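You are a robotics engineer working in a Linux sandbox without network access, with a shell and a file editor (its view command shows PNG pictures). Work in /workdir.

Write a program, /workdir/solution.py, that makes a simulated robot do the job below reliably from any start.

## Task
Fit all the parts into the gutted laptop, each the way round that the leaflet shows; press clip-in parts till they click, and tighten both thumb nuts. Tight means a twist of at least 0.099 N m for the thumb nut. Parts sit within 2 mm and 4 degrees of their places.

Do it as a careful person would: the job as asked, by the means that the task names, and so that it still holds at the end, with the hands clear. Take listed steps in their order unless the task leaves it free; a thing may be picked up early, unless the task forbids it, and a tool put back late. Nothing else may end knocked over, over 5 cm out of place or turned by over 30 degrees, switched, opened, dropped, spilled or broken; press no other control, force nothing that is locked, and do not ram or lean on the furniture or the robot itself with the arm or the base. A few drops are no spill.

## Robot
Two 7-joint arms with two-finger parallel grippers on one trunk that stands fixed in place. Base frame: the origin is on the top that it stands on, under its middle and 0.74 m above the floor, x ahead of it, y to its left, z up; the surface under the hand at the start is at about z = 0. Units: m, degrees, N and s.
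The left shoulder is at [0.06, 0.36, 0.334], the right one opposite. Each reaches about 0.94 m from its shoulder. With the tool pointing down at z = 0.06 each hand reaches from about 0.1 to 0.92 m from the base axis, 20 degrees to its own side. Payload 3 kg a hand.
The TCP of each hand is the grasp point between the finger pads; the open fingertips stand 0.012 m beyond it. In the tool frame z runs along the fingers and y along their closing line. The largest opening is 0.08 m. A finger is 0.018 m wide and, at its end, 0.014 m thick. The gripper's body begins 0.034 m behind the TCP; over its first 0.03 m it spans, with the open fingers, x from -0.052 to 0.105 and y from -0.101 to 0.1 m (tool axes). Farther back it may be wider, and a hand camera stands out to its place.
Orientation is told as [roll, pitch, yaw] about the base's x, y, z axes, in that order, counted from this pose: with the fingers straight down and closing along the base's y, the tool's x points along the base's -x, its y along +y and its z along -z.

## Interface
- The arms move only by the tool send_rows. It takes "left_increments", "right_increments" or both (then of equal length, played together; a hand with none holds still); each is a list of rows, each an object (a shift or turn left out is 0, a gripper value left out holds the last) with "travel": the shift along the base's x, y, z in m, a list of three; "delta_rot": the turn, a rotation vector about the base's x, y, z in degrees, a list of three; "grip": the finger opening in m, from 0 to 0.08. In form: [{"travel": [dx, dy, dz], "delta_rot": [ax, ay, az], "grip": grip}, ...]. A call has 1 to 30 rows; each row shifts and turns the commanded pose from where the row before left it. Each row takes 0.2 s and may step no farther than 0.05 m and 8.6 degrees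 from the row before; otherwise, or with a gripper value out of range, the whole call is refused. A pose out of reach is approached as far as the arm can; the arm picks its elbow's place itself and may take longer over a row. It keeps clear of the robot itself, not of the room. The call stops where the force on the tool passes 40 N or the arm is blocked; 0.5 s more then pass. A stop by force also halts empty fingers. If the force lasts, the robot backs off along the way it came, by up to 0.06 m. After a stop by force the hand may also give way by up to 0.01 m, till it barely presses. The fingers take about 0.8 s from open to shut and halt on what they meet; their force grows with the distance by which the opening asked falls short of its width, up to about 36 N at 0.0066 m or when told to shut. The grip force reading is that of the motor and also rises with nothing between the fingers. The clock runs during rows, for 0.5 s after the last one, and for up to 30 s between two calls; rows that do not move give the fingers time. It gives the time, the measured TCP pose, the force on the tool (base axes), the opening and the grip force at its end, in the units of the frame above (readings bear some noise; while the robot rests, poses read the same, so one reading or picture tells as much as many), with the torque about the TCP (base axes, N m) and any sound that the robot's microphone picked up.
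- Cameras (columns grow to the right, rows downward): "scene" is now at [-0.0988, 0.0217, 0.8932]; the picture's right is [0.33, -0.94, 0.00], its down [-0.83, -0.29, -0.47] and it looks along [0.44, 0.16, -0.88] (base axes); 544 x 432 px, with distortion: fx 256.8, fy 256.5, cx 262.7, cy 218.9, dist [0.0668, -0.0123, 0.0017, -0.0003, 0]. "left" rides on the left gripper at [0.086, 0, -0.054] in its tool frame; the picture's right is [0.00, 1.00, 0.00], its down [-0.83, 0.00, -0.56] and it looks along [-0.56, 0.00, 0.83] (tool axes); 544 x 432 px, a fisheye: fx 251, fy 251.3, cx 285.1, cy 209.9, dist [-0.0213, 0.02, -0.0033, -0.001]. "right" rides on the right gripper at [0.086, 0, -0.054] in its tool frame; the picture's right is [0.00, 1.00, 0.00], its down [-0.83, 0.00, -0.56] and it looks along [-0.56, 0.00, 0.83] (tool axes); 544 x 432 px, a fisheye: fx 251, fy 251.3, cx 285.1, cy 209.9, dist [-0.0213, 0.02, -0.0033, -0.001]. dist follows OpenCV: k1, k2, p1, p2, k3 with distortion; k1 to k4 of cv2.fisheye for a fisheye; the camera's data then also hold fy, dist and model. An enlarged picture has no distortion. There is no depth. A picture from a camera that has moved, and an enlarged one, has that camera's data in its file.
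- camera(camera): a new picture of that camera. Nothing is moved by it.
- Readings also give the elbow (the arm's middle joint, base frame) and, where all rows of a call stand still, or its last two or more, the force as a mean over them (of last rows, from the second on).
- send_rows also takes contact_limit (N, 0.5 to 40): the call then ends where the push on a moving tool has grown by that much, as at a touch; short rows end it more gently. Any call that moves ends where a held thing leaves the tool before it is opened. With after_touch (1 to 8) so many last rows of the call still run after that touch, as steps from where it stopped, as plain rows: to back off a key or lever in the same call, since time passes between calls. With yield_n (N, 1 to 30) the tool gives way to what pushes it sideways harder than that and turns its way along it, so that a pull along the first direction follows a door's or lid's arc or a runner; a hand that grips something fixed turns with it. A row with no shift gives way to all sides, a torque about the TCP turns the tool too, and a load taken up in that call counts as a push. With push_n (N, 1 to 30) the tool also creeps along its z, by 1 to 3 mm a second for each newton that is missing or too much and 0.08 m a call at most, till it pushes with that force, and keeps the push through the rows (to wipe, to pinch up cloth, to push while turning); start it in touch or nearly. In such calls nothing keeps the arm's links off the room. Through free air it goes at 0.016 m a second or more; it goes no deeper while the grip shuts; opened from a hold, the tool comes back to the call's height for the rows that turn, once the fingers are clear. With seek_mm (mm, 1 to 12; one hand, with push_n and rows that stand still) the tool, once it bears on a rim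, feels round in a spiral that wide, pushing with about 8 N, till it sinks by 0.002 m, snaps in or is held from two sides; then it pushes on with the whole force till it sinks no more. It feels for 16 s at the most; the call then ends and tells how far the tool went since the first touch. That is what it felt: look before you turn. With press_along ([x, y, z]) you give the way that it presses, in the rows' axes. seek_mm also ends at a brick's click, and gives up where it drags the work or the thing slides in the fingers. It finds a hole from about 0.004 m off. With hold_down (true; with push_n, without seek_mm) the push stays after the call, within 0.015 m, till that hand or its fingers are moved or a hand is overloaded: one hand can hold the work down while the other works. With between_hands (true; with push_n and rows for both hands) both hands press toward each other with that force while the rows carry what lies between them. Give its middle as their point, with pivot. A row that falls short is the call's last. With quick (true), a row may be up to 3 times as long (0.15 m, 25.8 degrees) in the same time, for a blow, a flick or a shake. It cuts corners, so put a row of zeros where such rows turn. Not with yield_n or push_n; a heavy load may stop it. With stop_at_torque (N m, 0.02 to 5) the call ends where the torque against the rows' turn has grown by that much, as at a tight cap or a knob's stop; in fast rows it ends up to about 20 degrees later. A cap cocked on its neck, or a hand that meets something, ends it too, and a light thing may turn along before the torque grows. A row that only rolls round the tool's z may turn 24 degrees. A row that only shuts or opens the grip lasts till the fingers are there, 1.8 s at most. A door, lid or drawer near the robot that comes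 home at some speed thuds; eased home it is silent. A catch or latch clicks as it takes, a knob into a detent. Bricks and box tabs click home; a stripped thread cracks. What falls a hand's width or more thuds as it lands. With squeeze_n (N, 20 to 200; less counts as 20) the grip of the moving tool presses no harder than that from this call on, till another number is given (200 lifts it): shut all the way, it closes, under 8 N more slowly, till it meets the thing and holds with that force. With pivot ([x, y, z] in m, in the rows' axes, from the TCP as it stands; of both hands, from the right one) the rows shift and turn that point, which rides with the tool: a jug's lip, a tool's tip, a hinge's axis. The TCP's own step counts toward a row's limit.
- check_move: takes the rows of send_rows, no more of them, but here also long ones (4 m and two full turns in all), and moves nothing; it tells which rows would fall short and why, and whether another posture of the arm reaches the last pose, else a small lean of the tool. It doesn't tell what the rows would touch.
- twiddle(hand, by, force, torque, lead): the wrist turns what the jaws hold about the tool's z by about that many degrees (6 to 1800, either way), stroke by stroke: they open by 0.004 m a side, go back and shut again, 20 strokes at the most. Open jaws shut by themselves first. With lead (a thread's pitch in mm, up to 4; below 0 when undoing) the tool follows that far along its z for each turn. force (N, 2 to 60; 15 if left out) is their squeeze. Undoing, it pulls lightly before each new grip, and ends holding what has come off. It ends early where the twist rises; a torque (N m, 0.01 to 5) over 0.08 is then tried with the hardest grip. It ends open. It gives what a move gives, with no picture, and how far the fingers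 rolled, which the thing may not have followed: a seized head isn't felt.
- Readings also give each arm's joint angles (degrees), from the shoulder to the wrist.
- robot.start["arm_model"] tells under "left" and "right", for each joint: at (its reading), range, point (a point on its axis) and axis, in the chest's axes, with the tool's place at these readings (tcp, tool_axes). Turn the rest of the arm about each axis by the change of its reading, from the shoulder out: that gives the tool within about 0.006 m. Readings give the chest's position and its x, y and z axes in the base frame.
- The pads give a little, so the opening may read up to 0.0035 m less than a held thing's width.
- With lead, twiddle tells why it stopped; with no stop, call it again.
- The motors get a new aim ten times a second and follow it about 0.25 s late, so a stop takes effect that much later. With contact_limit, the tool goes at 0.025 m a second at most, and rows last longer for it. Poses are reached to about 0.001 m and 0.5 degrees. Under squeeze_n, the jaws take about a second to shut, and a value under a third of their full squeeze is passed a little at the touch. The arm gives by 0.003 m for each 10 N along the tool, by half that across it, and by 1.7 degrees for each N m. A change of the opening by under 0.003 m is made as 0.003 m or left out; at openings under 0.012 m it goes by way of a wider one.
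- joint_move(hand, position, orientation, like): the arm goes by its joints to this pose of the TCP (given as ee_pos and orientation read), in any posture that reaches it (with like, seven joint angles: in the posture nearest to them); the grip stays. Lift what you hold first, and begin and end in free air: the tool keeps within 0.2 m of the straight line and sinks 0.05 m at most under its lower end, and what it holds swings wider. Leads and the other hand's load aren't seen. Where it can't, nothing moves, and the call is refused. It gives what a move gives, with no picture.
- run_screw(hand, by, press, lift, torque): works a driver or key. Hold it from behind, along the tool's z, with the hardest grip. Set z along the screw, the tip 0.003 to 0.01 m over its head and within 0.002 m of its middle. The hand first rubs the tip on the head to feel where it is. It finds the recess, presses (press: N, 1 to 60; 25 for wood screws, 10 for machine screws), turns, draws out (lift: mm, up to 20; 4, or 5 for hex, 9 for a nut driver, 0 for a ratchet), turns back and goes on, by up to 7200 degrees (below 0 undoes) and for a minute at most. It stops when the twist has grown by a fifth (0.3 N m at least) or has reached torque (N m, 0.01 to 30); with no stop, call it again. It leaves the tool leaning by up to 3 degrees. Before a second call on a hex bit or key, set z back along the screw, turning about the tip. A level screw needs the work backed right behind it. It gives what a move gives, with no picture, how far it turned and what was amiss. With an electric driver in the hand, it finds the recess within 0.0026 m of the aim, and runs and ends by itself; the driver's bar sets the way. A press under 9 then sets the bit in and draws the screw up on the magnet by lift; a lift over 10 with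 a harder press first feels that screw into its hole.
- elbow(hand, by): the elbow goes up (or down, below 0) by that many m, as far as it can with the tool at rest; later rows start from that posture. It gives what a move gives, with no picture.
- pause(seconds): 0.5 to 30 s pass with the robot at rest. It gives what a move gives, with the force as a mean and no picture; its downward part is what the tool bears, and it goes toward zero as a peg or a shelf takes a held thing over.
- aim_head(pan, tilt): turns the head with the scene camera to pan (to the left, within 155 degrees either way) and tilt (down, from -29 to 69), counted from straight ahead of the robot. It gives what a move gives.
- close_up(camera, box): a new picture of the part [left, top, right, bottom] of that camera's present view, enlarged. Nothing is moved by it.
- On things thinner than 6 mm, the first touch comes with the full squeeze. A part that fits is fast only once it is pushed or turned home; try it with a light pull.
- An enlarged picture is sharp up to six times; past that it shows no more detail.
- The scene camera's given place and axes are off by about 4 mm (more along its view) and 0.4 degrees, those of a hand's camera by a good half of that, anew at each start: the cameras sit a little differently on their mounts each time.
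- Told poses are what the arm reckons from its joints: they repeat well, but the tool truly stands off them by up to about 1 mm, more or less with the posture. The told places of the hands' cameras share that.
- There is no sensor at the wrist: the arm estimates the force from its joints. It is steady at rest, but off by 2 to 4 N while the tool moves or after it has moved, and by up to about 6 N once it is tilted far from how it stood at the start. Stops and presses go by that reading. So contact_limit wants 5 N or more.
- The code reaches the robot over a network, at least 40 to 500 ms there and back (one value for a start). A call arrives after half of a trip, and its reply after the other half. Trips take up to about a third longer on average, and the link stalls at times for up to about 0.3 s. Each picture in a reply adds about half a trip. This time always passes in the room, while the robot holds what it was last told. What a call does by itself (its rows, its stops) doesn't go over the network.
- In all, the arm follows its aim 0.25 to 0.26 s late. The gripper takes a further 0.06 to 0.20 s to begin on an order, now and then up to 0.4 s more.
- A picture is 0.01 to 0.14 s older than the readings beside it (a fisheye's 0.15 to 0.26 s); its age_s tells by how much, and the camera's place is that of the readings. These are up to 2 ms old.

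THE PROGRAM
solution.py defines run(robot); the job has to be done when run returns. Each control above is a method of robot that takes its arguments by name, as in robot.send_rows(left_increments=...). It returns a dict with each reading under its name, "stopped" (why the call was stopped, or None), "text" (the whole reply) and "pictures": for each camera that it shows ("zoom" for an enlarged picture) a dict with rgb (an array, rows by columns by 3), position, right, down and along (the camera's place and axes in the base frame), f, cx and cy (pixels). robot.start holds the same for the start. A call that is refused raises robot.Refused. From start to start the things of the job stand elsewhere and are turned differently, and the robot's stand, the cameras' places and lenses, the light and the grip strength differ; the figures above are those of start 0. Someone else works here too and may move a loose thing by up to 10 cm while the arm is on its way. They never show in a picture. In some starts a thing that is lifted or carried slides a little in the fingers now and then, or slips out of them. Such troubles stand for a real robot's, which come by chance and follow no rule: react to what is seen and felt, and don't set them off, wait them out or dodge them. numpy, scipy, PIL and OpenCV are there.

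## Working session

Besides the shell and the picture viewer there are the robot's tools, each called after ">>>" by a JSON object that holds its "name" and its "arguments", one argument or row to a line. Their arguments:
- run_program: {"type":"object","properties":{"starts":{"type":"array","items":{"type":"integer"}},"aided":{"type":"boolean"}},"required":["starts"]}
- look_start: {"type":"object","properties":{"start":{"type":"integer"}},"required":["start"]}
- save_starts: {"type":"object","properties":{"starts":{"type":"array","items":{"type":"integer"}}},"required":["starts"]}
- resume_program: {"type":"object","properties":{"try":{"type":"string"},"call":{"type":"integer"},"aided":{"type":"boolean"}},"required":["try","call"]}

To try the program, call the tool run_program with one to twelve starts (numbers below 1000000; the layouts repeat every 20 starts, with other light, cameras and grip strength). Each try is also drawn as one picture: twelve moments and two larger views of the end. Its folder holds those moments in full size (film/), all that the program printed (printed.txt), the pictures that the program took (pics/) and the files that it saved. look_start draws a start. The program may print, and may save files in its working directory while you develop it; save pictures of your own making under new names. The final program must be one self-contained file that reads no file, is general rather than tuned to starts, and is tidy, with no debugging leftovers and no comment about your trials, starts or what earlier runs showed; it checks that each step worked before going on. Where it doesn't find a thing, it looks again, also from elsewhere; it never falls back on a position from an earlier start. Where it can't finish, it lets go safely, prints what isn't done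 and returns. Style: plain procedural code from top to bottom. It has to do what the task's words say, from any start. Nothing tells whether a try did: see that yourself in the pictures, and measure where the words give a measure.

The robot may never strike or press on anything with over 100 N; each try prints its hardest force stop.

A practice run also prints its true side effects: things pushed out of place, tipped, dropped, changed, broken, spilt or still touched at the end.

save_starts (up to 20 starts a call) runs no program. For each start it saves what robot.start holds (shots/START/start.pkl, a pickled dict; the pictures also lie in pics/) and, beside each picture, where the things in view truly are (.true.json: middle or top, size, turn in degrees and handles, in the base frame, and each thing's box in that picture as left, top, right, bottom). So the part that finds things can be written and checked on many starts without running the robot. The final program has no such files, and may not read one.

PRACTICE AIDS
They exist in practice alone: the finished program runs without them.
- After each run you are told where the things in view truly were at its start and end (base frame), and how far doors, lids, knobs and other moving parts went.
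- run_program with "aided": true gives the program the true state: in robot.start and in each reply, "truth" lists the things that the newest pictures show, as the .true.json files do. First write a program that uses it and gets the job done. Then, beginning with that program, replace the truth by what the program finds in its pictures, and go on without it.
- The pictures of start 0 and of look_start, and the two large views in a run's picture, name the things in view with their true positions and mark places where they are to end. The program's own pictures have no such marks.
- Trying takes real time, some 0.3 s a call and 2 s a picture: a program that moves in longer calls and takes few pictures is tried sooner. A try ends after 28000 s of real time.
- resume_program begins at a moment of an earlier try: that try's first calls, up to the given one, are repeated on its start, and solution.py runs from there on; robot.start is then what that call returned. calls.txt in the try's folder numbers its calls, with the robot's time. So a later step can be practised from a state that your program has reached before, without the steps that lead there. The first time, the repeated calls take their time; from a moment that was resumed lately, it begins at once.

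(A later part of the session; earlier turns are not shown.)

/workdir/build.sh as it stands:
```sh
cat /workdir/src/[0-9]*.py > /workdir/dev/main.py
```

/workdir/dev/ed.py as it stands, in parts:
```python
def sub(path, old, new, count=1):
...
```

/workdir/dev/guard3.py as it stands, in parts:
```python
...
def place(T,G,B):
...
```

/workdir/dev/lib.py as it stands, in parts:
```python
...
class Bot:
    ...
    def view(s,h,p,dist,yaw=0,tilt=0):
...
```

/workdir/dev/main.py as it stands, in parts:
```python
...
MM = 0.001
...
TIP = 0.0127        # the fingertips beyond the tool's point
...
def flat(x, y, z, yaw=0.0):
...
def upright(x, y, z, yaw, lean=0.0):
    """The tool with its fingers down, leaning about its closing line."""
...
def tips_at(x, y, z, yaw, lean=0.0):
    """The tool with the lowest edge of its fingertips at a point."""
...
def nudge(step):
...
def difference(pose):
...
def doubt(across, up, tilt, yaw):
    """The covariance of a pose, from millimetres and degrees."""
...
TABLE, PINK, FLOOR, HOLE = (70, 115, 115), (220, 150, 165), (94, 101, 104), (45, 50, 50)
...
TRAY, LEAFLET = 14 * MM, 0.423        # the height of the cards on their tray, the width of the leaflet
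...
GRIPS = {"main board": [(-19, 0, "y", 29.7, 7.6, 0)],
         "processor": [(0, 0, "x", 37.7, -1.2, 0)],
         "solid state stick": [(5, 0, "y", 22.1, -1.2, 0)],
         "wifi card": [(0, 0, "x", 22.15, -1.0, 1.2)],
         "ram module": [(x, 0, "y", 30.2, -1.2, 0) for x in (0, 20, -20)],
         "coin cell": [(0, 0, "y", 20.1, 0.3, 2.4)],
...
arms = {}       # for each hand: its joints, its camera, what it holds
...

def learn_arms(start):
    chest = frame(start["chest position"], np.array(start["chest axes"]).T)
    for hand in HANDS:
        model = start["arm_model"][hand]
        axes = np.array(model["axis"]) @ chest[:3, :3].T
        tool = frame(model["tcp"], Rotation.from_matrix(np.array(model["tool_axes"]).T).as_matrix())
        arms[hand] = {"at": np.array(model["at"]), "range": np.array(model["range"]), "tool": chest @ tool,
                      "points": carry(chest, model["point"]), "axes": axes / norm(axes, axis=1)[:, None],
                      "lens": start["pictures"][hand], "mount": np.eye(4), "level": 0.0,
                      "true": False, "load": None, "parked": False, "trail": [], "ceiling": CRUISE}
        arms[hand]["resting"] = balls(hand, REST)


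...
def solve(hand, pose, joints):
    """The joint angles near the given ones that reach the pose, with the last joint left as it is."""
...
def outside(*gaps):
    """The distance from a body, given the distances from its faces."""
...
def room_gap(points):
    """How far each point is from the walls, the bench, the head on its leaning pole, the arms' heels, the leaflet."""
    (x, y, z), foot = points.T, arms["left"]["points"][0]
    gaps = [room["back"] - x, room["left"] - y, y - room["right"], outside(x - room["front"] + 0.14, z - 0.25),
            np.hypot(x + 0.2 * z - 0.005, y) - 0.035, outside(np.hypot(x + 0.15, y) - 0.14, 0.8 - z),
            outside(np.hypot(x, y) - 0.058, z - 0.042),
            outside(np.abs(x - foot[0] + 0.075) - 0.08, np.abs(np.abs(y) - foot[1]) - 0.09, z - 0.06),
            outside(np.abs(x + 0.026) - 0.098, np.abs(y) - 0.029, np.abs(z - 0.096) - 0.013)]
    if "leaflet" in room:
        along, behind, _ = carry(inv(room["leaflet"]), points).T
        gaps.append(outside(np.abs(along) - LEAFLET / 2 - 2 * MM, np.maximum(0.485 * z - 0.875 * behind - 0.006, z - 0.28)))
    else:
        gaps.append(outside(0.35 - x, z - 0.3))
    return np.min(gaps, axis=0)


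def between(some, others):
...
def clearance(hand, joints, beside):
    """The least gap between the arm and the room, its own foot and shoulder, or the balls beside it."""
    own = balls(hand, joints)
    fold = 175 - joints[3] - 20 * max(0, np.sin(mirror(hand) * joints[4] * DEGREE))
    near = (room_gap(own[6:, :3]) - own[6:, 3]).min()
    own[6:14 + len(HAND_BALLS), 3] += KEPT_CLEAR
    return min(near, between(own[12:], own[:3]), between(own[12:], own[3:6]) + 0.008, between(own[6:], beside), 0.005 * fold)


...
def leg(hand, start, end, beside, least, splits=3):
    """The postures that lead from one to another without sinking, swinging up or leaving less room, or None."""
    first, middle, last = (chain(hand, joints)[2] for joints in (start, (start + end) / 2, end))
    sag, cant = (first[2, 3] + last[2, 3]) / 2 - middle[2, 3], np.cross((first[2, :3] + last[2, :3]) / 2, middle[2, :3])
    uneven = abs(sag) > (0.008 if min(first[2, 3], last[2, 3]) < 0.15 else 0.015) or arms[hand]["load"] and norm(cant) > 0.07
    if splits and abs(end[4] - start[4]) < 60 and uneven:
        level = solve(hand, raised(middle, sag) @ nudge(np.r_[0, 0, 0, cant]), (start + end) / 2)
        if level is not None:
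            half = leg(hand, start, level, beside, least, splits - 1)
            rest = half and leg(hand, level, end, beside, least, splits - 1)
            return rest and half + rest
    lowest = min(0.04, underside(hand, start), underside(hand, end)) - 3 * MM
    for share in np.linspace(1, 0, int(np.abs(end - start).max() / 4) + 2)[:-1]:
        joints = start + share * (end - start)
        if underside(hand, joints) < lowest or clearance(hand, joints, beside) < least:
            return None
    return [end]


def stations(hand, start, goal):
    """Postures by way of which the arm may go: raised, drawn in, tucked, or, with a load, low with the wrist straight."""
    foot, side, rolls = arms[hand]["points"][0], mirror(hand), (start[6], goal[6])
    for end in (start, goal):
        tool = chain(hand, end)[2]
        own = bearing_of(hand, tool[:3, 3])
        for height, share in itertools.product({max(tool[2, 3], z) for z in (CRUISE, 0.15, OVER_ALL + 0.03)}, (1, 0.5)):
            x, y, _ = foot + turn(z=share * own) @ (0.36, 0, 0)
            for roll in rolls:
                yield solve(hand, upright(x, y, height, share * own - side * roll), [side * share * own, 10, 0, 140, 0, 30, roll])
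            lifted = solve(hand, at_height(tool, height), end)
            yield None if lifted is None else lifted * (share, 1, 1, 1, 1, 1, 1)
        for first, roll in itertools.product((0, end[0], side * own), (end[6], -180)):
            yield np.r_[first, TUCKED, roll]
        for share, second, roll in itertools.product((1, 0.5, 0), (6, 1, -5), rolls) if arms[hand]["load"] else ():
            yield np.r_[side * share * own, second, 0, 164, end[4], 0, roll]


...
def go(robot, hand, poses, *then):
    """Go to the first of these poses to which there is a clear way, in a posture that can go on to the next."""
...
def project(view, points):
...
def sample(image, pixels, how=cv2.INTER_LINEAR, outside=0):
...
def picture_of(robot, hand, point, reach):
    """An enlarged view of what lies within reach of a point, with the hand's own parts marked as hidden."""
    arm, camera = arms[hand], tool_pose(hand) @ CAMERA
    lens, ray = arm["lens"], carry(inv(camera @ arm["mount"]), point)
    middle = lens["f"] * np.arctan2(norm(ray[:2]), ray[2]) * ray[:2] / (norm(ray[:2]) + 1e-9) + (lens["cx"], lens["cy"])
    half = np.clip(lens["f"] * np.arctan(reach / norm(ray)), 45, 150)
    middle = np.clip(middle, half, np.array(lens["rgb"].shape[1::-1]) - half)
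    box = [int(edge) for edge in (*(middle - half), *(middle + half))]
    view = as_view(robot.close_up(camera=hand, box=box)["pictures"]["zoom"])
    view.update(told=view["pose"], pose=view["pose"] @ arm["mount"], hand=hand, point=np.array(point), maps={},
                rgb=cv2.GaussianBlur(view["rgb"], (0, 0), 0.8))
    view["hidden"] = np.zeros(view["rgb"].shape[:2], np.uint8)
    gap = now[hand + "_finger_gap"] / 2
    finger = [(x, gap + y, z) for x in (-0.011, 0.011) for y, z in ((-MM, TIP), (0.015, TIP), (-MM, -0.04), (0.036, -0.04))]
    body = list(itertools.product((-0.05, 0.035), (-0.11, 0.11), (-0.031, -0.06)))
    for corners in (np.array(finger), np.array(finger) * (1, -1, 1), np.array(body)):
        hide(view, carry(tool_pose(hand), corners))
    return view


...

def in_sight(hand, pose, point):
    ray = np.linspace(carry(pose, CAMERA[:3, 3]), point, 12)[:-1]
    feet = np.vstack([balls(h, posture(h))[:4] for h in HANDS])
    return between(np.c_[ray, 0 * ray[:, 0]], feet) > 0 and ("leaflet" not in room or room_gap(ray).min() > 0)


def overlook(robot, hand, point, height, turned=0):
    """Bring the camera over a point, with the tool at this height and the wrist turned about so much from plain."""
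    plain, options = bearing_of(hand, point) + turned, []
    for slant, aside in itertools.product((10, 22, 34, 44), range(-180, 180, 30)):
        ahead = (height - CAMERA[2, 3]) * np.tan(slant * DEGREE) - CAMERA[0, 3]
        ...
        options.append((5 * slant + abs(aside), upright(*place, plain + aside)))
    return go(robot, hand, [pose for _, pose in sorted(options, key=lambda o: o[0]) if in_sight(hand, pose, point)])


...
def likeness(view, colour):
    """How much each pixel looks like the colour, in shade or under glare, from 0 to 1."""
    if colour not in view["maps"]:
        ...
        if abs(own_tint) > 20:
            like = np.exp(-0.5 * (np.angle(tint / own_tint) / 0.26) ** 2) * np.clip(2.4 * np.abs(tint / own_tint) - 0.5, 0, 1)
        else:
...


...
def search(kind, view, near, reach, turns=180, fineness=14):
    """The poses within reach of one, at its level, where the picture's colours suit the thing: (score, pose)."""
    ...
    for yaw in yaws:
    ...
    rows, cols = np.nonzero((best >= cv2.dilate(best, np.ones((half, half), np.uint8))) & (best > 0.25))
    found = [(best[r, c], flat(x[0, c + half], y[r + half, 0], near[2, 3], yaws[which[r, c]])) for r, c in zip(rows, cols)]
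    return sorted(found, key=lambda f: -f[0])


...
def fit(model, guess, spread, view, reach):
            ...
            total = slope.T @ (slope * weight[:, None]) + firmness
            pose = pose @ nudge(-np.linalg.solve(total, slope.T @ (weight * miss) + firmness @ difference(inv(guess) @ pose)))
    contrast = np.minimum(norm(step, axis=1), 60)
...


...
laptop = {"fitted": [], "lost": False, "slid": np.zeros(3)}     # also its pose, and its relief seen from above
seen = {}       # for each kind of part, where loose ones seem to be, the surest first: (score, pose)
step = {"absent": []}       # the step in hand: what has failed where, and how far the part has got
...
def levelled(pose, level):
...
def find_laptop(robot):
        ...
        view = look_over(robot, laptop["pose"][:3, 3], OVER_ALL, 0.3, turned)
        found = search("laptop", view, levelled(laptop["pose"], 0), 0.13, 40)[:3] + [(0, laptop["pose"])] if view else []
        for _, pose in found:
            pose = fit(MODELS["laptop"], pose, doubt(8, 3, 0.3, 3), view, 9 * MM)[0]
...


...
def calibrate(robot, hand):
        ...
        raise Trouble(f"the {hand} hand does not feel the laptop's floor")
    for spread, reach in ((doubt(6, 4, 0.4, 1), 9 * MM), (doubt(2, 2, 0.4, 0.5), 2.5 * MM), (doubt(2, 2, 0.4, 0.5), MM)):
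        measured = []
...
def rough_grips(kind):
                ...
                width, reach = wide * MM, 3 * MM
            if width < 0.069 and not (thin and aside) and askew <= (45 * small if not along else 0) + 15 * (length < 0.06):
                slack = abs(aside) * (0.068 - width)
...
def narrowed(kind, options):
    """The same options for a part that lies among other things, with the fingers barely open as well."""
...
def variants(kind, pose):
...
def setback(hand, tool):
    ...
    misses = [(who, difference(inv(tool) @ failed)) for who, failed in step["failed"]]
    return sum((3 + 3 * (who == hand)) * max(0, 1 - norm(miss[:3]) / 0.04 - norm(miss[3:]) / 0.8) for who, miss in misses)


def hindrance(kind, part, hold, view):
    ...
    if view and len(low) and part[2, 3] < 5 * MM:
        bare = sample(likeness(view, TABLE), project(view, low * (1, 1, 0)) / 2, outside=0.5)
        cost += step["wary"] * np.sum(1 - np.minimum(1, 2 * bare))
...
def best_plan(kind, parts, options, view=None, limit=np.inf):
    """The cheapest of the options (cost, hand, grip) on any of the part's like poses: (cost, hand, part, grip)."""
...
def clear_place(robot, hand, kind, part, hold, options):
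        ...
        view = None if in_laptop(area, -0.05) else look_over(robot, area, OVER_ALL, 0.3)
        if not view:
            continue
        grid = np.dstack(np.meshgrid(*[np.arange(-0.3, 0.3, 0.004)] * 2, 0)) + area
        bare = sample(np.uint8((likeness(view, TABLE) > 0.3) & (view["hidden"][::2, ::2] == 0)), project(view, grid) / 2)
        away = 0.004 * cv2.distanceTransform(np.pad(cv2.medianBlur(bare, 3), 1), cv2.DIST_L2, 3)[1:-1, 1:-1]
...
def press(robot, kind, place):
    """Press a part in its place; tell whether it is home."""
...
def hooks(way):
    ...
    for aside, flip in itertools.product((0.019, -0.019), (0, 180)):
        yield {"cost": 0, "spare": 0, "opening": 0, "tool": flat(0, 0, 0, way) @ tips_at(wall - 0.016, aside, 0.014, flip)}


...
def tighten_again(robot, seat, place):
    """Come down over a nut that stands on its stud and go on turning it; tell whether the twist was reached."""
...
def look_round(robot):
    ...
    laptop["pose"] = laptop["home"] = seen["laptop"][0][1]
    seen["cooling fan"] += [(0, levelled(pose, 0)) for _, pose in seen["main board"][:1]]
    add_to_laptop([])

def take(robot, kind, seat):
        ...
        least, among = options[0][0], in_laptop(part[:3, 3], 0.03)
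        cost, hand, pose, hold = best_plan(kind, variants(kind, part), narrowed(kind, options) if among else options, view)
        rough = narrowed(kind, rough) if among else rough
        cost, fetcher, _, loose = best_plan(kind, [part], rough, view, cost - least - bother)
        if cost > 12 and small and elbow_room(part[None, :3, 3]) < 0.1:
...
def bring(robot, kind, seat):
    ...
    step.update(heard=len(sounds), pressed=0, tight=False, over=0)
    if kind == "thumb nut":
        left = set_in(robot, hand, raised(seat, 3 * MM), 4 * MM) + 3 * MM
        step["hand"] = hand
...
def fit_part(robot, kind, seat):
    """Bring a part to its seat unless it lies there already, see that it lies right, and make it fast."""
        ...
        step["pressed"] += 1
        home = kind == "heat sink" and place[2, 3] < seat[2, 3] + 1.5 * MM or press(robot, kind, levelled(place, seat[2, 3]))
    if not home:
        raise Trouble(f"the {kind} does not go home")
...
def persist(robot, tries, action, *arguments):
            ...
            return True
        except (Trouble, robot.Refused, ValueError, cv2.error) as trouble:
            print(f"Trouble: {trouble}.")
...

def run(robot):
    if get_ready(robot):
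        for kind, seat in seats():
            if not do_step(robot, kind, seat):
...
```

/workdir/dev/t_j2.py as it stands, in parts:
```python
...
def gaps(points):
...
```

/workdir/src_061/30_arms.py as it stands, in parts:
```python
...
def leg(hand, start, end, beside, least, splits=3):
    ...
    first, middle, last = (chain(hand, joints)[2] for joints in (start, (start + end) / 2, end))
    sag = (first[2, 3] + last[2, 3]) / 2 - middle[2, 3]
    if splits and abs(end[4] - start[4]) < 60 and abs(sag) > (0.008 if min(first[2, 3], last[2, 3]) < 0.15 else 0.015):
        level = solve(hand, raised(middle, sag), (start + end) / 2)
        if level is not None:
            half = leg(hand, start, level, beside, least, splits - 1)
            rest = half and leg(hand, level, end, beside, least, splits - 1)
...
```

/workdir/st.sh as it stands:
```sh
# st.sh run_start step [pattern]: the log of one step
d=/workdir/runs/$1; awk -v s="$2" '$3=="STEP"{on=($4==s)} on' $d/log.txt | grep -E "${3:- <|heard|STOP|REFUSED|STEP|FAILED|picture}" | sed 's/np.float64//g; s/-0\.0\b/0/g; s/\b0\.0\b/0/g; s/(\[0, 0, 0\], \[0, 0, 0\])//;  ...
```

```bash
cd /workdir && ls runs/064_start49 | grep -v '^v_\|^ck_' ; ls dev; for d in runs/064_*; do echo $d $(grep -c "<fit_part.*s " $d/log.txt) $(grep -c FAILED $d/log.txt) $(grep -c "CHECKPOINT done" $d/log.txt); done; W=230 sh st.sh 064_start49 6 'SAY|<|STOP' | head -40
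```

```text
calls.txt
film
film.png
log.txt
pics
printed.txt
solution.py
__pycache__
bundle.py
cal_lap.py
cal_left.py
cal_left2.py
cal_parts.py
cal_parts2.py
cal_parts3.py
cal_pts.py
col.py
core.py
dbg_route.py
ed.py
guard.py
guard2.py
guard3.py
guard4.py
he12.pkl
jk.py
kin.py
lap.pkl
lg.py
lib.py
main.py
meas.py
mos.py
off.py
p1.pkl
p2.pkl
p3.pkl
p4.pkl
r0a.txt
r0b.txt
r1a.txt
r1b.txt
r2a.txt
r2b.txt
reg.py
releaf.py
rnd.py
s2a.txt
s2b.txt
seen0.pkl
seen1.pkl
seen10.pkl
seen11.pkl
seen12.pkl
seen13.pkl
seen14.pkl
seen15.pkl
seen16.pkl
seen17.pkl
seen18.pkl
seen19.pkl
seen2.pkl
seen3.pkl
seen4.pkl
seen5.pkl
seen6.pkl
seen7.pkl
seen8.pkl
seen9.pkl
show.py
show_case.py
src_v1
state.py
study.py
study2.py
t1.py
t2.py
t3.py
t4.py
t5.py
t_a.py
t_b.py
t_c.py
t_c1.py
t_c2.py
t_c3.py
t_c4.py
t_col.py
t_d1.py
t_det.py
t_f1.py
t_g1.py
t_j1.py
t_j2.py
t_j3.py
t_j4.py
t_j5.py
t_j6.py
t_j7.py
t_k1.py
t_k2.py
t_k3.py
t_k4.py
t_k5.py
t_k6.py
t_leaf.py
t_m1.py
t_m2.py
t_m3.py
t_m4.py
t_m5.py
t_m6.py
t_m7.py
t_plan0.py
t_r1.py
t_r2.py
t_show.py
tri.py
why.py
wrap.py
runs/064_start20 19 0 19
runs/064_start21 19 0 19
runs/064_start25 20 0 19
runs/064_start26 19 0 19
runs/064_start31 20 0 19
runs/064_start32 20 0 19
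runs/064_start38 19 0 19
runs/064_start39 24 0 19
runs/064_start43 19 0 19
runs/064_start49 22 0 19
runs/064_start50 19 0 19
runs/064_start53 22 0 19
542 <locate ('coin cell', '(272.42 65.83 13.96 | 0.00 0.00 -89.78)')
542 <best_plan (3.9, 'left', 30, '(0.00 -0.00 13.00 | 180.00 0.00 -0.00)', True, 32)
542 <best_plan None
567 <pick (0.20 -0.53 -1.22 | -0.11 -0.26 0.16)
571 <set_in TROUBLE the coin cell has slid too far in the fingers
571 <fit_part TROUBLE the coin cell has slid too far in the fingers
571 SAY Trouble: the coin cell has slid too far in the fingers.
585 <lay_down 
588 <locate ('coin cell', '(274.22 69.58 13.43 | 0.00 -0.00 -90.28)')
588 <best_plan (6.4, 'left', 30, '(0.00 -0.00 13.00 | 180.00 0.00 -0.00)', True, 32)
588 <best_plan None
606 send l ([0, 0, 12.0]) (273.5 68.9 38.3) [0.1, -0.1, -149.5] F [0, -0.7, -0.6] gap 0 gf 28.4 STOP stopped in row 5 (left hand): the held thing left the tool; the commanded pose is now the measured one 
606 <pick TROUBLE the left hand was stopped: stopped in row 5 (left hand): the held thing left the tool; the commanded pose is now the measured one
606 <fit_part TROUBLE the left hand was stopped: stopped in row 5 (left hand): the held thing left the tool; the commanded pose is now the measured one
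606 SAY Trouble: the left hand was stopped: stopped in row 5 (left hand): the held thing left the tool; the commanded pose is now the measured one.
611 <locate ('coin cell', '(272.48 66.65 13.93 | 0.00 0.00 -89.54)')
611 <best_plan (6.8, 'left', 90, '(0.00 -0.00 13.00 | 180.00 0.00 -0.00)', True, 32)
611 <best_plan None
636 <pick (-0.22 -0.11 -1.13 | 0.07 -0.13 0.04)
661 <set_in 3.4
668 <inspect (-0.44 0.66 1.10 | -0.14 0.49 0.40)
668 <best_plan (3.0, 'left', -88, '(-0.00 -0.00 15.55 | -180.00 0.00 -150.00)', None, 0)
673 <come_down ('left', '(331.56 390.39 33.09 | 179.76 0.12 121.50)')
681 <push 33.3
682 <press True
682 <fit_part coin cell
```

View /workdir/runs/064_start49/film.png

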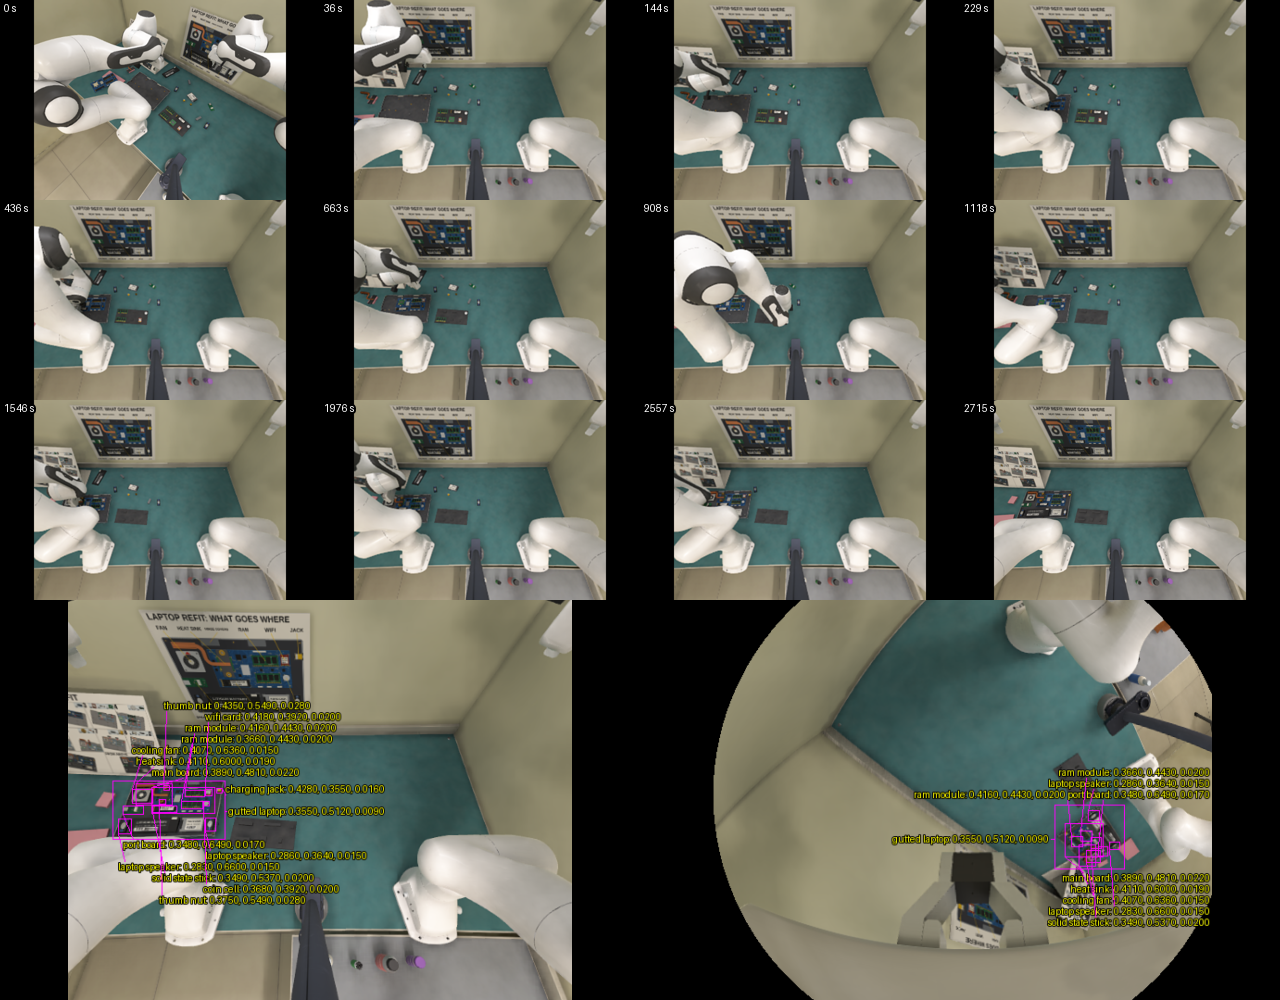

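```bash
cd /workdir && W=250 sh st.sh 064_start31 14 'SAY|<|STOP|heard' | head -30; echo; grep -h "force on the tool\|passed 40\|STOP" runs/064_start49/log.txt | grep -v torque | cut -c1-260 | head; python dev/t_m4.py 064 | tail -25
```

```text
1189 <locate ('charging jack', '(449.91 41.05 -0.46 | -0.00 0.01 113.99)')
1189 <best_plan (1.1, 'left', 114, '(-2.00 0.00 17.20 | 180.00 0.00 180.00)', True, 26)
1189 <best_plan None
1210 <pick (0.27 -0.62 -1.44 | 0.06 -0.88 0.10)
1235 <set_in 3.9
1242 <inspect (0.26 0.17 1.91 | 0.85 0.16 -0.97)
1242 <best_plan (0.2, 'left', -90, '(-0.00 -0.00 24.00 | -180.00 0.00 -120.00)', None, 0)
1248 <come_down ('left', '(408.95 154.55 34.29 | -179.98 -0.06 149.56)')
1264 <push 36.8
1265 <press False
1265 <fit_part TROUBLE the charging jack does not go home
1265 SAY Trouble: the charging jack does not go home.
1270 <inspect (0.21 -0.12 1.45 | -0.30 0.46 0.30)
1270 <best_plan (0.4, 'left', -89, '(0.00 -0.00 24.00 | 180.00 0.00 -60.00)', None, 0)
1275 <come_down ('left', '(407.30 153.47 34.24 | 179.95 -0.08 -149.21)')
1285 send l ([-0.1, 0.1, -1.6]) (407.3 153.4 33.2) [-0.2, -0.2, 30.8] F [-3.1, 1.3, 19.4] gap 0 gf 31.3 heard: snap
1286 <push 33.2
1287 <press True
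1287 <fit_part charging jack

 606   588 send l  ([0.0, 0.0, 12.0], [0.0, 0.0, 0.0]) t 881.1 (273.5 68.9 38.3) [0.1, -0.1, -149.5] F [0.0, -0.7, -0.6] gap 0.0 gf 28.4 STOP stopped in row 5 (left hand): the held thing left the tool; the commanded pose is now the measured one 
 709   656 send l  ([-19.5, -25.4, 41.3], [0.0, -0.0, -0.0]) t 1035.7 (184.3 933.7 70.1) [0.2, 38.1, -127.3] F [1.0, 0.1, 1.2] gap 0.0 gf 27.3 STOP stopped in row 5 (left hand): the held thing left the tool; the commanded pose is now the measured one 
1342  1276 send l  ([44.0, 1.0, 0.0], [0.0, 0.0, 0.0]) t 2234.4 (424.2 531.7 25.7) [0.3, 0.4, 1.3] F [-1.8, -0.7, 0.9] gap 0.0003 gf 1.7 STOP stopped in row 9 (left hand): the force on the tool passed its limit at 40 N (the readings are from after the stop); t
1343  1277 send l  ([35.1, 0.8, 0.0], [0.0, -0.0, 0.0]) t 2236.3 (429.8 532.7 25.2) [0.0, 0.8, 1.4] F [-2.2, 0.3, 2.0] gap 0.0 gf 0.1 STOP stopped in row 7 (left hand): the force on the tool passed its limit at 40 N (the readings are from after the stop); the 
1531  1412 send l  ([0.0, 0.0, -2.5], [-0.0, 0.0, 0.0]) t 2499.3 (281.6 553.5 33.3) [0.0, 14.6, 30.2] F [-0.1, 0.1, 3.3] gap 0.0 gf 0.0 STOP stopped in row 4 (left hand): the force on the tool passed its limit at 40 N (the readings are from after the stop); th
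368 joins with load; z>100: 16 z>200: 7 path per start 18.8 m median speed 75.82316662354737
start21 0 main board [292, 229]; start38 0 main board [107]; start43 0 main board [108]; start50 0 main board [105, 109, 111, 116, 105]; start50 12 hinge cover [150]; start53 8 port board [108]; start53 14 charging jack [250, 418, 648, 749, 645]
064_start39 0 main board join [458.0, 554.0, 70.0] moved 264 in 2.4s
064_start39 0 main board join [402.0, -153.0, 67.0] moved 92 in 2.3s
064_start39 15 hard disk join [357.0, 124.0, 71.0] moved 88 in 2.2s
064_start39 17 speaker join [517.0, -4.0, 83.0] moved 140 in 2.5s
064_start49 6 coin cell send [274.0, 69.0, 38.0] moved 12 in 1.6s
064_start49 7 cooling fan send [184.0, 934.0, 70.0] moved 52 in 1.8s
064_start53 0 main board join [215.0, 553.0, 71.0] moved 87 in 2.0s
064_start53 18 speaker join [445.0, 5.0, 70.0] moved 237 in 1.7s
```

```bash
cd /workdir && ls runs/064_start49/film runs/064_start49/pics | head -30; tail -c 600 runs/064_start49/printed.txt; tail -3 runs/064_start49/calls.txt | cut -c1-200; awk 'length>120{print FILENAME":"FNR": "length}' src/*.py
```

```text
runs/064_start49/film:
00_0s.png
01_36s.png
02_144s.png
03_229s.png
04_436s.png
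05_663s.png
06_908s.png
07_1118s.png
08_1546s.png
09_1976s.png
10_2557s.png
11_2715s.png

runs/064_start49/pics:
000_left.json
000_left.png
000_right.json
000_right.png
000_scene.json
000_scene.png
002_scene.json
002_scene.png
004_scene.json
004_scene.png
006_scene.json
006_scene.png
019_zoom.json
019_zoom.png
022_zoom.json
0 right hand has no clear way to its aim. x3; 6 coin cell has slid too far in fingers.; 6 left hand was stopped: stopped in row 5 (left hand): held th; 7 left hand was stopped: stopped in row 5 (left hand): held th
1691 2711.3 s joint_move
1692 2712.9 s joint_move
1693 2715.4 s joint_move
src/30_arms.py:110: 124
src/30_arms.py:126: 125
src/30_arms.py:179: 125
src/30_arms.py:195: 122
src/30_arms.py:203: 130
src/40_pictures.py:40: 124
src/50_finding.py:35: 126
src/50_finding.py:87: 123
src/50_finding.py:170: 126
src/60_locating.py:189: 121
src/60_locating.py:233: 121
src/70_handling.py:35: 123
src/70_handling.py:90: 122
src/70_handling.py:160: 121
src/70_handling.py:419: 123
src/90_run.py:28: 123
src/90_run.py:82: 125
```

```bash
cd /workdir && cat > dev/unused.py <<'E'
import ast,sys,collections,re
src=open('/workdir/dev/main.py').read(); t=ast.parse(src)
loads=collections.Counter(n.id for n in ast.walk(t) if isinstance(n,ast.Name) and isinstance(n.ctx,ast.Load))
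for n in t.body:
    names=[n.name] if isinstance(n,(ast.FunctionDef,ast.ClassDef)) else [x.id for x in ast.walk(n) if isinstance(x,ast.Name) and isinstance(x.ctx,ast.Store)] if isinstance(n,ast.Assign) else []
    for k in names:
        if not loads[k]: print('unused global',k)
glob={n.name for n in t.body if isinstance(n,ast.FunctionDef)}
for f in t.body:
    if isinstance(f,ast.FunctionDef):
        st={x.id for x in ast.walk(f) if isinstance(x,ast.Name) and isinstance(x.ctx,ast.Store)}|{a.arg for x in ast.walk(f) if isinstance(x,ast.arguments) for a in x.args}
        ld={x.id for x in ast.walk(f) if isinstance(x,ast.Name) and isinstance(x.ctx,ast.Load)}
        for k in st-ld-{'_'}: print('unused local',f.name,k)
        for k in st&(glob|{'step','room','now','seen','laptop','arms','sounds'}): print('shadows',f.name,k)
        if not ast.get_docstring(f) and f.end_lineno-f.lineno>6: print('no doc',f.name,f.end_lineno-f.lineno)
print('long',[i+1 for i,l in enumerate(src.split('\n')) if len(l)>120], len(src.split('\n')),'lines')
E
python dev/unused.py; cat dev/ed.py; python - <<'E'
import re,glob,collections
mx=collections.defaultdict(lambda:[0,0,0,0,0])
for d in glob.glob('/workdir/runs/06[124]_*/log.txt'):
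    k=None;last=None
    for l in open(d):
        if ' STEP ' in l: k=l.split('STEP')[1].strip()
        g=re.search(r'<inspect \S+ \((.*)\)',l)
        if g: last=[float(x) for x in g.group(1).replace('|','').split()]
        elif '<inspect' in l: last=None
        if 'CHECKPOINT done' in l and last:
            m=mx[k]; m[0]=max(m[0],(last[0]**2+last[1]**2)**.5); m[1]=max(m[1],last[2]); m[2]=max(m[2],abs(last[5])); m[3]=max(m[3],abs(last[3]),abs(last[4])); m[4]+=1
for k,v in mx.items(): print(k,[round(x,2) for x in v])
E
```

```text
shadows nudge step
shadows doubt tilt
no doc learn_arms 10
shadows solve step
shadows balls radius
shadows postures swing
shadows lower step
shadows push step
shadows project seen
shadows sample outside
shadows picture_of corners
shadows hide corners
shadows measure_room tilt
unused local in_sight hand
shadows edge_points lower
shadows visible_edges step
shadows visible_edges run
shadows visible_edges lower
shadows visible_edges seen
shadows find_edges step
shadows fit step
shadows fit seen
no doc run 10
long [382, 398, 451, 467, 475, 713, 824, 876, 959, 1152, 1196, 1249, 1304, 1374, 1633, 1741, 1795] 1857 lines
def sub(path, old, new, count=1):
    path='/workdir/src/'+path; s=open(path).read(); assert s.count(old)>=1, (path, old); open(path,'w').write(s.replace(old,new,count))
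def between(path, start, end, new):
    path='/workdir/src/'+path; s=open(path).read(); a=s.index(start); b=s.index(end,a) if end else len(s); open(path,'w').write(s[:a]+new+s[b:])
A,P,F,L,H,R,M,B='30_arms.py','40_pictures.py','50_finding.py','60_locating.py','70_handling.py','90_run.py','20_models.py','10_base.py'
0 main board [0.68, 0.42, 0.16, 0.27, 36]
1 processor [0.74, 1.25, 0.66, 0.36, 36]
2 solid state stick [0.67, 1.71, 0.55, 0.38, 36]
3 wifi card [0.99, 1.71, 0.8, 0.68, 36]
4 ram module [0.98, 1.77, 0.4, 0.8, 36]
5 ram module [1.05, 1.48, 0.33, 0.77, 36]
6 coin cell [1.0, 2.24, 0.75, 2.51, 36]
7 cooling fan [0.73, 1.68, 0.43, 1.25, 36]
8 port board [1.08, 0.74, 0.82, 0.6, 36]
9 heat sink [1.09, 0.44, 0.91, 1.24, 36]
10 thumb nut [0.73, 0, 0.86, 0.44, 36]
11 thumb nut [0.86, 0, 0.83, 0.5, 36]
12 hinge cover [0.97, 2.01, 0.96, 1.56, 36]
13 hinge cover [1.06, 1.98, 1.02, 1.2, 36]
14 charging jack [0.94, 2.41, 1.73, 0.48, 36]
15 hard disk [1.5, 1.24, 0.39, 1.39, 36]
16 battery [1.62, 4.08, 0.92, 1.24, 36]
17 speaker [0.94, 0.63, 0.81, 0.44, 36]
18 speaker [0.84, 0.82, 0.45, 0.84, 36]
```

```bash
cd /workdir && cat > dev/e_tidy.py <<'E'
exec(open('/workdir/dev/ed.py').read())
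import re
def rename(path, function, old, new):
    p='/workdir/src/'+path; s=open(p).read(); a=s.index('def '+function+'('); g=re.search(r'\n\n\n',s[a:]); b=a+g.start() if g else len(s)
    parts=re.split(r'(""".*?"""|"[^"\n]*")',s[a:b],flags=re.S)
    body=''.join(x if k%2 else re.sub(r'(?<![\w.])'+old+r'\b',new,x) for k,x in enumerate(parts))
    open(p,'w').write(s[:a]+body+s[b:])
for f,fn,o,n in [(B,'nudge','step','change'),(B,'doubt','tilt','lean'),(A,'solve','step','change'),(A,'balls','radius','size'),
  (A,'postures','swing','swung'),(A,'lower','step','stride'),(A,'push','step','shift'),(P,'project','seen','ahead'),(P,'sample','outside','beyond'),
  (P,'picture_of','corners','part'),(P,'hide','corners','points'),(P,'measure_room','tilt','down'),(F,'edge_points','lower','under'),
  (F,'visible_edges','step','jump'),(F,'visible_edges','run','along'),(F,'visible_edges','lower','under'),(F,'visible_edges','seen','shown'),
  (F,'find_edges','step','jump'),(F,'fit','step','jump'),(F,'fit','seen','ahead')]:
    rename(f,fn,o,n)
sub(P,'robot.aim_head(pan=pan, down=down)','robot.aim_head(pan=pan, tilt=down)')
sub(H,'outside=0.5','beyond=0.5',9)
sub(P,'def in_sight(hand, pose, point):\n','def in_sight(pose, point):\n    """Whether the camera would have a clear line to a point, with the tool at this pose."""\n')
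sub(P,'''    return go(robot, hand, [pose for _, pose in sorted(options, key=lambda o: o[0]) if in_sight(hand, pose, point)])''',
'''    return go(robot, hand, [pose for _, pose in sorted(options, key=lambda o: o[0]) if in_sight(pose, point)])''')
sub(A,'def learn_arms(start):\n','def learn_arms(start):\n    """Note each arm\'s joints, in the base frame, and its camera."""\n')
sub(A,'''        gaps.append(outside(np.abs(along) - LEAFLET / 2 - 2 * MM, np.maximum(0.485 * z - 0.875 * behind - 0.006, z - 0.28)))''',
'''        before = 0.485 * z - 0.875 * behind - 0.006
        gaps.append(outside(np.abs(along) - LEAFLET / 2 - 2 * MM, np.maximum(before, z - 0.28)))''')
sub(A,'''    return min(near, between(own[12:], own[:3]), between(own[12:], own[3:6]) + 0.008, between(own[6:], beside), 0.005 * fold)''',
'''    itself = min(between(own[12:], own[:3]), between(own[12:], own[3:6]) + 0.008, 0.005 * fold)
    return min(near, itself, between(own[6:], beside))''')
sub(A,'''    sag, cant = (first[2, 3] + last[2, 3]) / 2 - middle[2, 3], np.cross((first[2, :3] + last[2, :3]) / 2, middle[2, :3])
    uneven = abs(sag) > (0.008 if min(first[2, 3], last[2, 3]) < 0.15 else 0.015) or arms[hand]["load"] and norm(cant) > 0.07
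    if splits and abs(end[4] - start[4]) < 60 and uneven:''',
'''    sag = (first[2, 3] + last[2, 3]) / 2 - middle[2, 3]
    cant = np.cross((first[2, :3] + last[2, :3]) / 2, middle[2, :3])
    sags = abs(sag) > (0.008 if min(first[2, 3], last[2, 3]) < 0.15 else 0.015)
    cants = arms[hand]["load"] and norm(cant) > 0.07
    if splits and abs(end[4] - start[4]) < 60 and (sags or cants):''')
sub(A,'''"""Postures by way of which the arm may go: raised, drawn in, tucked, or, with a load, low with the wrist straight."""''',
'''"""Postures by way of which the arm may go: raised, drawn in, tucked, or low with a load and a straight wrist."""''')
sub(A,'''                yield solve(hand, upright(x, y, height, share * own - side * roll), [side * share * own, 10, 0, 140, 0, 30, roll])''',
'''                drawn_in = upright(x, y, height, share * own - side * roll)
                yield solve(hand, drawn_in, [side * share * own, 10, 0, 140, 0, 30, roll])''')
sub(P,'''    finger = [(x, gap + y, z) for x in (-0.011, 0.011) for y, z in ((-MM, TIP), (0.015, TIP), (-MM, -0.04), (0.036, -0.04))]''',
'''    finger = [(x, gap + y, z) for x in (-0.011, 0.011)
              for y, z in ((-MM, TIP), (0.015, TIP), (-MM, -0.04), (0.036, -0.04))]''')
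sub(F,'''            like = np.exp(-0.5 * (np.angle(tint / own_tint) / 0.26) ** 2) * np.clip(2.4 * np.abs(tint / own_tint) - 0.5, 0, 1)''',
'''            ratio = tint / own_tint
            like = np.exp(-0.5 * (np.angle(ratio) / 0.26) ** 2) * np.clip(2.4 * np.abs(ratio) - 0.5, 0, 1)''')
sub(F,'''    found = [(best[r, c], flat(x[0, c + half], y[r + half, 0], near[2, 3], yaws[which[r, c]])) for r, c in zip(rows, cols)]''',
'''    found = [(best[r, c], flat(x[0, c + half], y[r + half, 0], near[2, 3], yaws[which[r, c]]))
             for r, c in zip(rows, cols)]''')
sub(F,'''            pose = pose @ nudge(-np.linalg.solve(total, slope.T @ (weight * miss) + firmness @ difference(inv(guess) @ pose)))''',
'''            excess = slope.T @ (weight * miss) + firmness @ difference(inv(guess) @ pose)
            pose = pose @ nudge(-np.linalg.solve(total, excess))''')
sub(L,'''        found = search("laptop", view, levelled(laptop["pose"], 0), 0.13, 40)[:3] + [(0, laptop["pose"])] if view else []
        for _, pose in found:''','''        if not view:
            continue
        for _, pose in search("laptop", view, levelled(laptop["pose"], 0), 0.13, 40)[:3] + [(0, laptop["pose"])]:''')
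sub(L,'''    for spread, reach in ((doubt(6, 4, 0.4, 1), 9 * MM), (doubt(2, 2, 0.4, 0.5), 2.5 * MM), (doubt(2, 2, 0.4, 0.5), MM)):''',
'''    coarse, fine = doubt(6, 4, 0.4, 1), doubt(2, 2, 0.4, 0.5)
    for spread, reach in ((coarse, 9 * MM), (fine, 2.5 * MM), (fine, MM)):''')
sub(H,'''            if width < 0.069 and not (thin and aside) and askew <= (45 * small if not along else 0) + 15 * (length < 0.06):''',
'''            most_askew = (45 * small if not along else 0) + 15 * (length < 0.06)
            if width < 0.069 and not (thin and aside) and askew <= most_askew:''')
sub(H,'''    return sum((3 + 3 * (who == hand)) * max(0, 1 - norm(miss[:3]) / 0.04 - norm(miss[3:]) / 0.8) for who, miss in misses)''',
'''    return sum((3 + 3 * (who == hand)) * max(0, 1 - norm(miss[:3]) / 0.04 - norm(miss[3:]) / 0.8)
               for who, miss in misses)''')
sub(H,'''        bare = sample(np.uint8((likeness(view, TABLE) > 0.3) & (view["hidden"][::2, ::2] == 0)), project(view, grid) / 2)''',
'''        table = (likeness(view, TABLE) > 0.3) & (view["hidden"][::2, ::2] == 0)
        bare = sample(np.uint8(table), project(view, grid) / 2)''')
sub(H,'''        yield {"cost": 0, "spare": 0, "opening": 0, "tool": flat(0, 0, 0, way) @ tips_at(wall - 0.016, aside, 0.014, flip)}''',
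'''        yield {"cost": 0, "spare": 0, "opening": 0,
               "tool": flat(0, 0, 0, way) @ tips_at(wall - 0.016, aside, 0.014, flip)}''')
sub(R,'''        cost, hand, pose, hold = best_plan(kind, variants(kind, part), narrowed(kind, options) if among else options, view)
        rough = narrowed(kind, rough) if among else rough
''','''        exact, rough = (narrowed(kind, options), narrowed(kind, rough)) if among else (options, rough)
        cost, hand, pose, hold = best_plan(kind, variants(kind, part), exact, view)
''')
sub(R,'''        home = kind == "heat sink" and place[2, 3] < seat[2, 3] + 1.5 * MM or press(robot, kind, levelled(place, seat[2, 3]))
''','''        home = kind == "heat sink" and down or press(robot, kind, levelled(place, seat[2, 3]))
''')
sub(R,'''    if kind == "thumb nut":
        step["tight"] = step["tight"] and place[2, 3] < seat[2, 3] + 1.5 * MM or tighten_again(robot, seat, place)''',
'''    down = place[2, 3] < seat[2, 3] + 1.5 * MM
    if kind == "thumb nut":
        step["tight"] = step["tight"] and down or tighten_again(robot, seat, place)''')
sub(R,'''    seen["cooling fan"] += [(0, levelled(pose, 0)) for _, pose in seen["main board"][:1]]
''','''    for kind in GRIPS.keys() - {"main board"}:      # what is not in sight may lie under the board
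        seen[kind] += [(0, levelled(pose, 0)) for _, pose in seen["main board"][:1]]
''')
sub(R,'def run(robot):\n','def run(robot):\n    """Do the leaflet\'s steps in their order, draw both arms back, and tell what is left undone."""\n')
sub(R,'except (Trouble, robot.Refused, ValueError, cv2.error) as trouble:','except (Trouble, robot.Refused, ValueError, LookupError, cv2.error) as trouble:')
E
python dev/e_tidy.py && sh build.sh && python dev/unused.py; diff <(cat src_064/[0-9]*.py) dev/main.py | grep '^>' | head -120 | cut -c1-130
```

```text
unused global run
long [] 1877 lines
> def nudge(change):
>     return frame(change[:3], Rotation.from_rotvec(change[3:]).as_matrix())
> def doubt(across, up, lean, yaw):
>     return np.diag(np.r_[across * MM, across * MM, up * MM, lean * DEGREE, lean * DEGREE, yaw * DEGREE] ** 2)
>     """Note each arm's joints, in the base frame, and its camera."""
>         change = np.degrees(np.linalg.solve(slope.T @ slope + (1e-5 + 0.02 * miss @ miss) * np.eye(6), slope.T @ miss))
>         joints[:6] += change * min(1, 25 / np.abs(change).max())
>     return np.vstack([[(*centre, size) for centre, size in links], np.c_[carry(tool, own[:, :3]), own[:, 3]]])
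>         before = 0.485 * z - 0.875 * behind - 0.006
>         gaps.append(outside(np.abs(along) - LEAFLET / 2 - 2 * MM, np.maximum(before, z - 0.28)))
>     itself = min(between(own[12:], own[:3]), between(own[12:], own[3:6]) + 0.008, 0.005 * fold)
>     return min(near, itself, between(own[6:], beside))
>     for swung in swings:
>         roll, out = (side * (bearing - heading(pose) + swung) - low) % 360 + low, swung / 140
>         if low + 8 < roll < high - 8 and (swung in PLAIN or np.hypot(x, y) < 0.36):
>     sag = (first[2, 3] + last[2, 3]) / 2 - middle[2, 3]
>     cant = np.cross((first[2, :3] + last[2, :3]) / 2, middle[2, :3])
>     sags = abs(sag) > (0.008 if min(first[2, 3], last[2, 3]) < 0.15 else 0.015)
>     cants = arms[hand]["load"] and norm(cant) > 0.07
>     if splits and abs(end[4] - start[4]) < 60 and (sags or cants):
>     """Postures by way of which the arm may go: raised, drawn in, tucked, or low with a load and a straight wrist."""
>                 drawn_in = upright(x, y, height, share * own - side * roll)
>                 yield solve(hand, drawn_in, [side * share * own, 10, 0, 140, 0, 30, roll])
> def lower(robot, hand, pose, stride=2.5 * MM, steer=True):
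>         down = max(min(left, stride), 0.5 * MM)
>         shift = np.r_[0.07 * MM * load[:2], -np.clip((most - load[2]) * 0.3, 0.5, 1.6) * MM]
>         if load[2] > most or send(robot, hand, [{"travel": (shift / 2).tolist()}] * 2 + [{}] * 2):
>     ahead = carry(inv(view["pose"]), points)
>     return view["f"] * ahead[..., :2] / np.maximum(ahead[..., 2:], 0.01) + view["centre"]
> def sample(image, pixels, how=cv2.INTER_LINEAR, beyond=0):
>     return cv2.remap(image, pixels[..., 0], pixels[..., 1], how, borderValue=beyond)
>     finger = [(x, gap + y, z) for x in (-0.011, 0.011)
>               for y, z in ((-MM, TIP), (0.015, TIP), (-MM, -0.04), (0.036, -0.04))]
>     for part in (np.array(finger), np.array(finger) * (1, -1, 1), np.array(body)):
>         hide(view, carry(tool_pose(hand), part))
> def hide(view, points, margin=1):
>     outline = cv2.convexHull(np.clip(project(view, points), -9999, 9999).astype(np.int32))
>     for pan, down in ((50, 58), (-45, 62), (0, 62)):
>         now.update(robot.aim_head(pan=pan, tilt=down))
> def in_sight(pose, point):
>     """Whether the camera would have a clear line to a point, with the tool at this pose."""
>     return go(robot, hand, [pose for _, pose in sorted(options, key=lambda o: o[0]) if in_sight(pose, point)])
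>             ratio = tint / own_tint
>             like = np.exp(-0.5 * (np.angle(ratio) / 0.26) ** 2) * np.clip(2.4 * np.abs(ratio) - 0.5, 0, 1)
>     found = [(best[r, c], flat(x[0, c + half], y[r + half, 0], near[2, 3], yaws[which[r, c]]))
>              for r, c in zip(rows, cols)]
>             for under, z in enumerate([shape["high"]] + [shape["low"]] * int(shape["high"] - shape["low"] > 0.7 * MM)):
>                 found.append(np.c_[xy, np.full(count, z), way, np.zeros(count), np.full(count, under)])
>     points, way, under = edges[:, :3], edges[:, 3:6], edges[:, 6] > 0
>     along = project(view, carry(pose, points + 0.1 * MM * way)) - pixels
>     normal = along[:, ::-1] * (1, -1) / (norm(along, axis=1)[:, None] + 1e-9)
>     jump = np.diff(sample(colour, sides, cv2.INTER_NEAREST) @ CHANNELS, axis=1)[:, 0]
>     shown = (pixels > 5).all(1) & (pixels < np.array(height.shape[::-1]) - 6).all(1) & (norm(jump, axis=1) > 3)
>     shown &= ~under | (way[:, 1] * eye[:, 0] - way[:, 0] * eye[:, 1] > 0.05 * eye[:, 2])
>     shown &= carry(inv(view["pose"]) @ pose, points)[:, 2] > 0.03
>     shown &= sample(height, sides, cv2.INTER_NEAREST).min(1) < points[:, 2] + 0.25 * MM
>     shown &= sample(view["hidden"], pixels, cv2.INTER_NEAREST)[:, 0] == 0
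>     return points[shown], normal[shown], jump[shown], view["f"] / norm(eye[shown], axis=1)
> def find_edges(view, pixels, normal, jump, reach):
>     agree = np.einsum("nsc,nc->ns", slope, jump / norm(jump, axis=1)[:, None]) / (size + 1e-6)
>             points, normal, jump, scale = visible_edges(model, edges, pose, view)
>         target, clear = find_edges(view, project(view, carry(pose, points)), normal, jump, span * scale)
>             ahead = carry(in_camera, points)
>             pull = np.c_[normal, -(normal * ahead[:, :2]).sum(1) / ahead[:, 2]] @ in_camera[:3, :3]
>             slope = np.c_[pull, np.cross(points, pull)] * (view["f"] / ahead[:, 2] / scale)[:, None]
>             excess = slope.T @ (weight * miss) + firmness @ difference(inv(guess) @ pose)
>             pose = pose @ nudge(-np.linalg.solve(total, excess))
>     contrast = np.minimum(norm(jump, axis=1), 60)
>         if not view:
>             continue
>         for _, pose in search("laptop", view, levelled(laptop["pose"], 0), 0.13, 40)[:3] + [(0, laptop["pose"])]:
>     coarse, fine = doubt(6, 4, 0.4, 1), doubt(2, 2, 0.4, 0.5)
>     for spread, reach in ((coarse, 9 * MM), (fine, 2.5 * MM), (fine, MM)):
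>             most_askew = (45 * small if not along else 0) + 15 * (length < 0.06)
>             if width < 0.069 and not (thin and aside) and askew <= most_askew:
>     return sum((3 + 3 * (who == hand)) * max(0, 1 - norm(miss[:3]) / 0.04 - norm(miss[3:]) / 0.8)
>                for who, miss in misses)
>         bare = sample(likeness(view, TABLE), project(view, low * (1, 1, 0)) / 2, beyond=0.5)
>         table = (likeness(view, TABLE) > 0.3) & (view["hidden"][::2, ::2] == 0)
>         bare = sample(np.uint8(table), project(view, grid) / 2)
>             bare = sample(likeness(view, TABLE), project(view, ground) / 2, beyond=0.5) > 0.2
>         yield {"cost": 0, "spare": 0, "opening": 0,
>                "tool": flat(0, 0, 0, way) @ tips_at(wall - 0.016, aside, 0.014, flip)}
>     for kind in GRIPS.keys() - {"main board"}:      # what is not in sight may lie under the board
>         seen[kind] += [(0, levelled(pose, 0)) for _, pose in seen["main board"][:1]]
>         exact, rough = (narrowed(kind, options), narrowed(kind, rough)) if among else (options, rough)
>         cost, hand, pose, hold = best_plan(kind, variants(kind, part), exact, view)
>     down = place[2, 3] < seat[2, 3] + 1.5 * MM
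>         step["tight"] = step["tight"] and down or tighten_again(robot, seat, place)
>         home = kind == "heat sink" and down or press(robot, kind, levelled(place, seat[2, 3]))
>         except (Trouble, robot.Refused, ValueError, LookupError, cv2.error) as trouble:
>     """Do the leaflet's steps in their order, draw both arms back, and tell what is left undone."""
```

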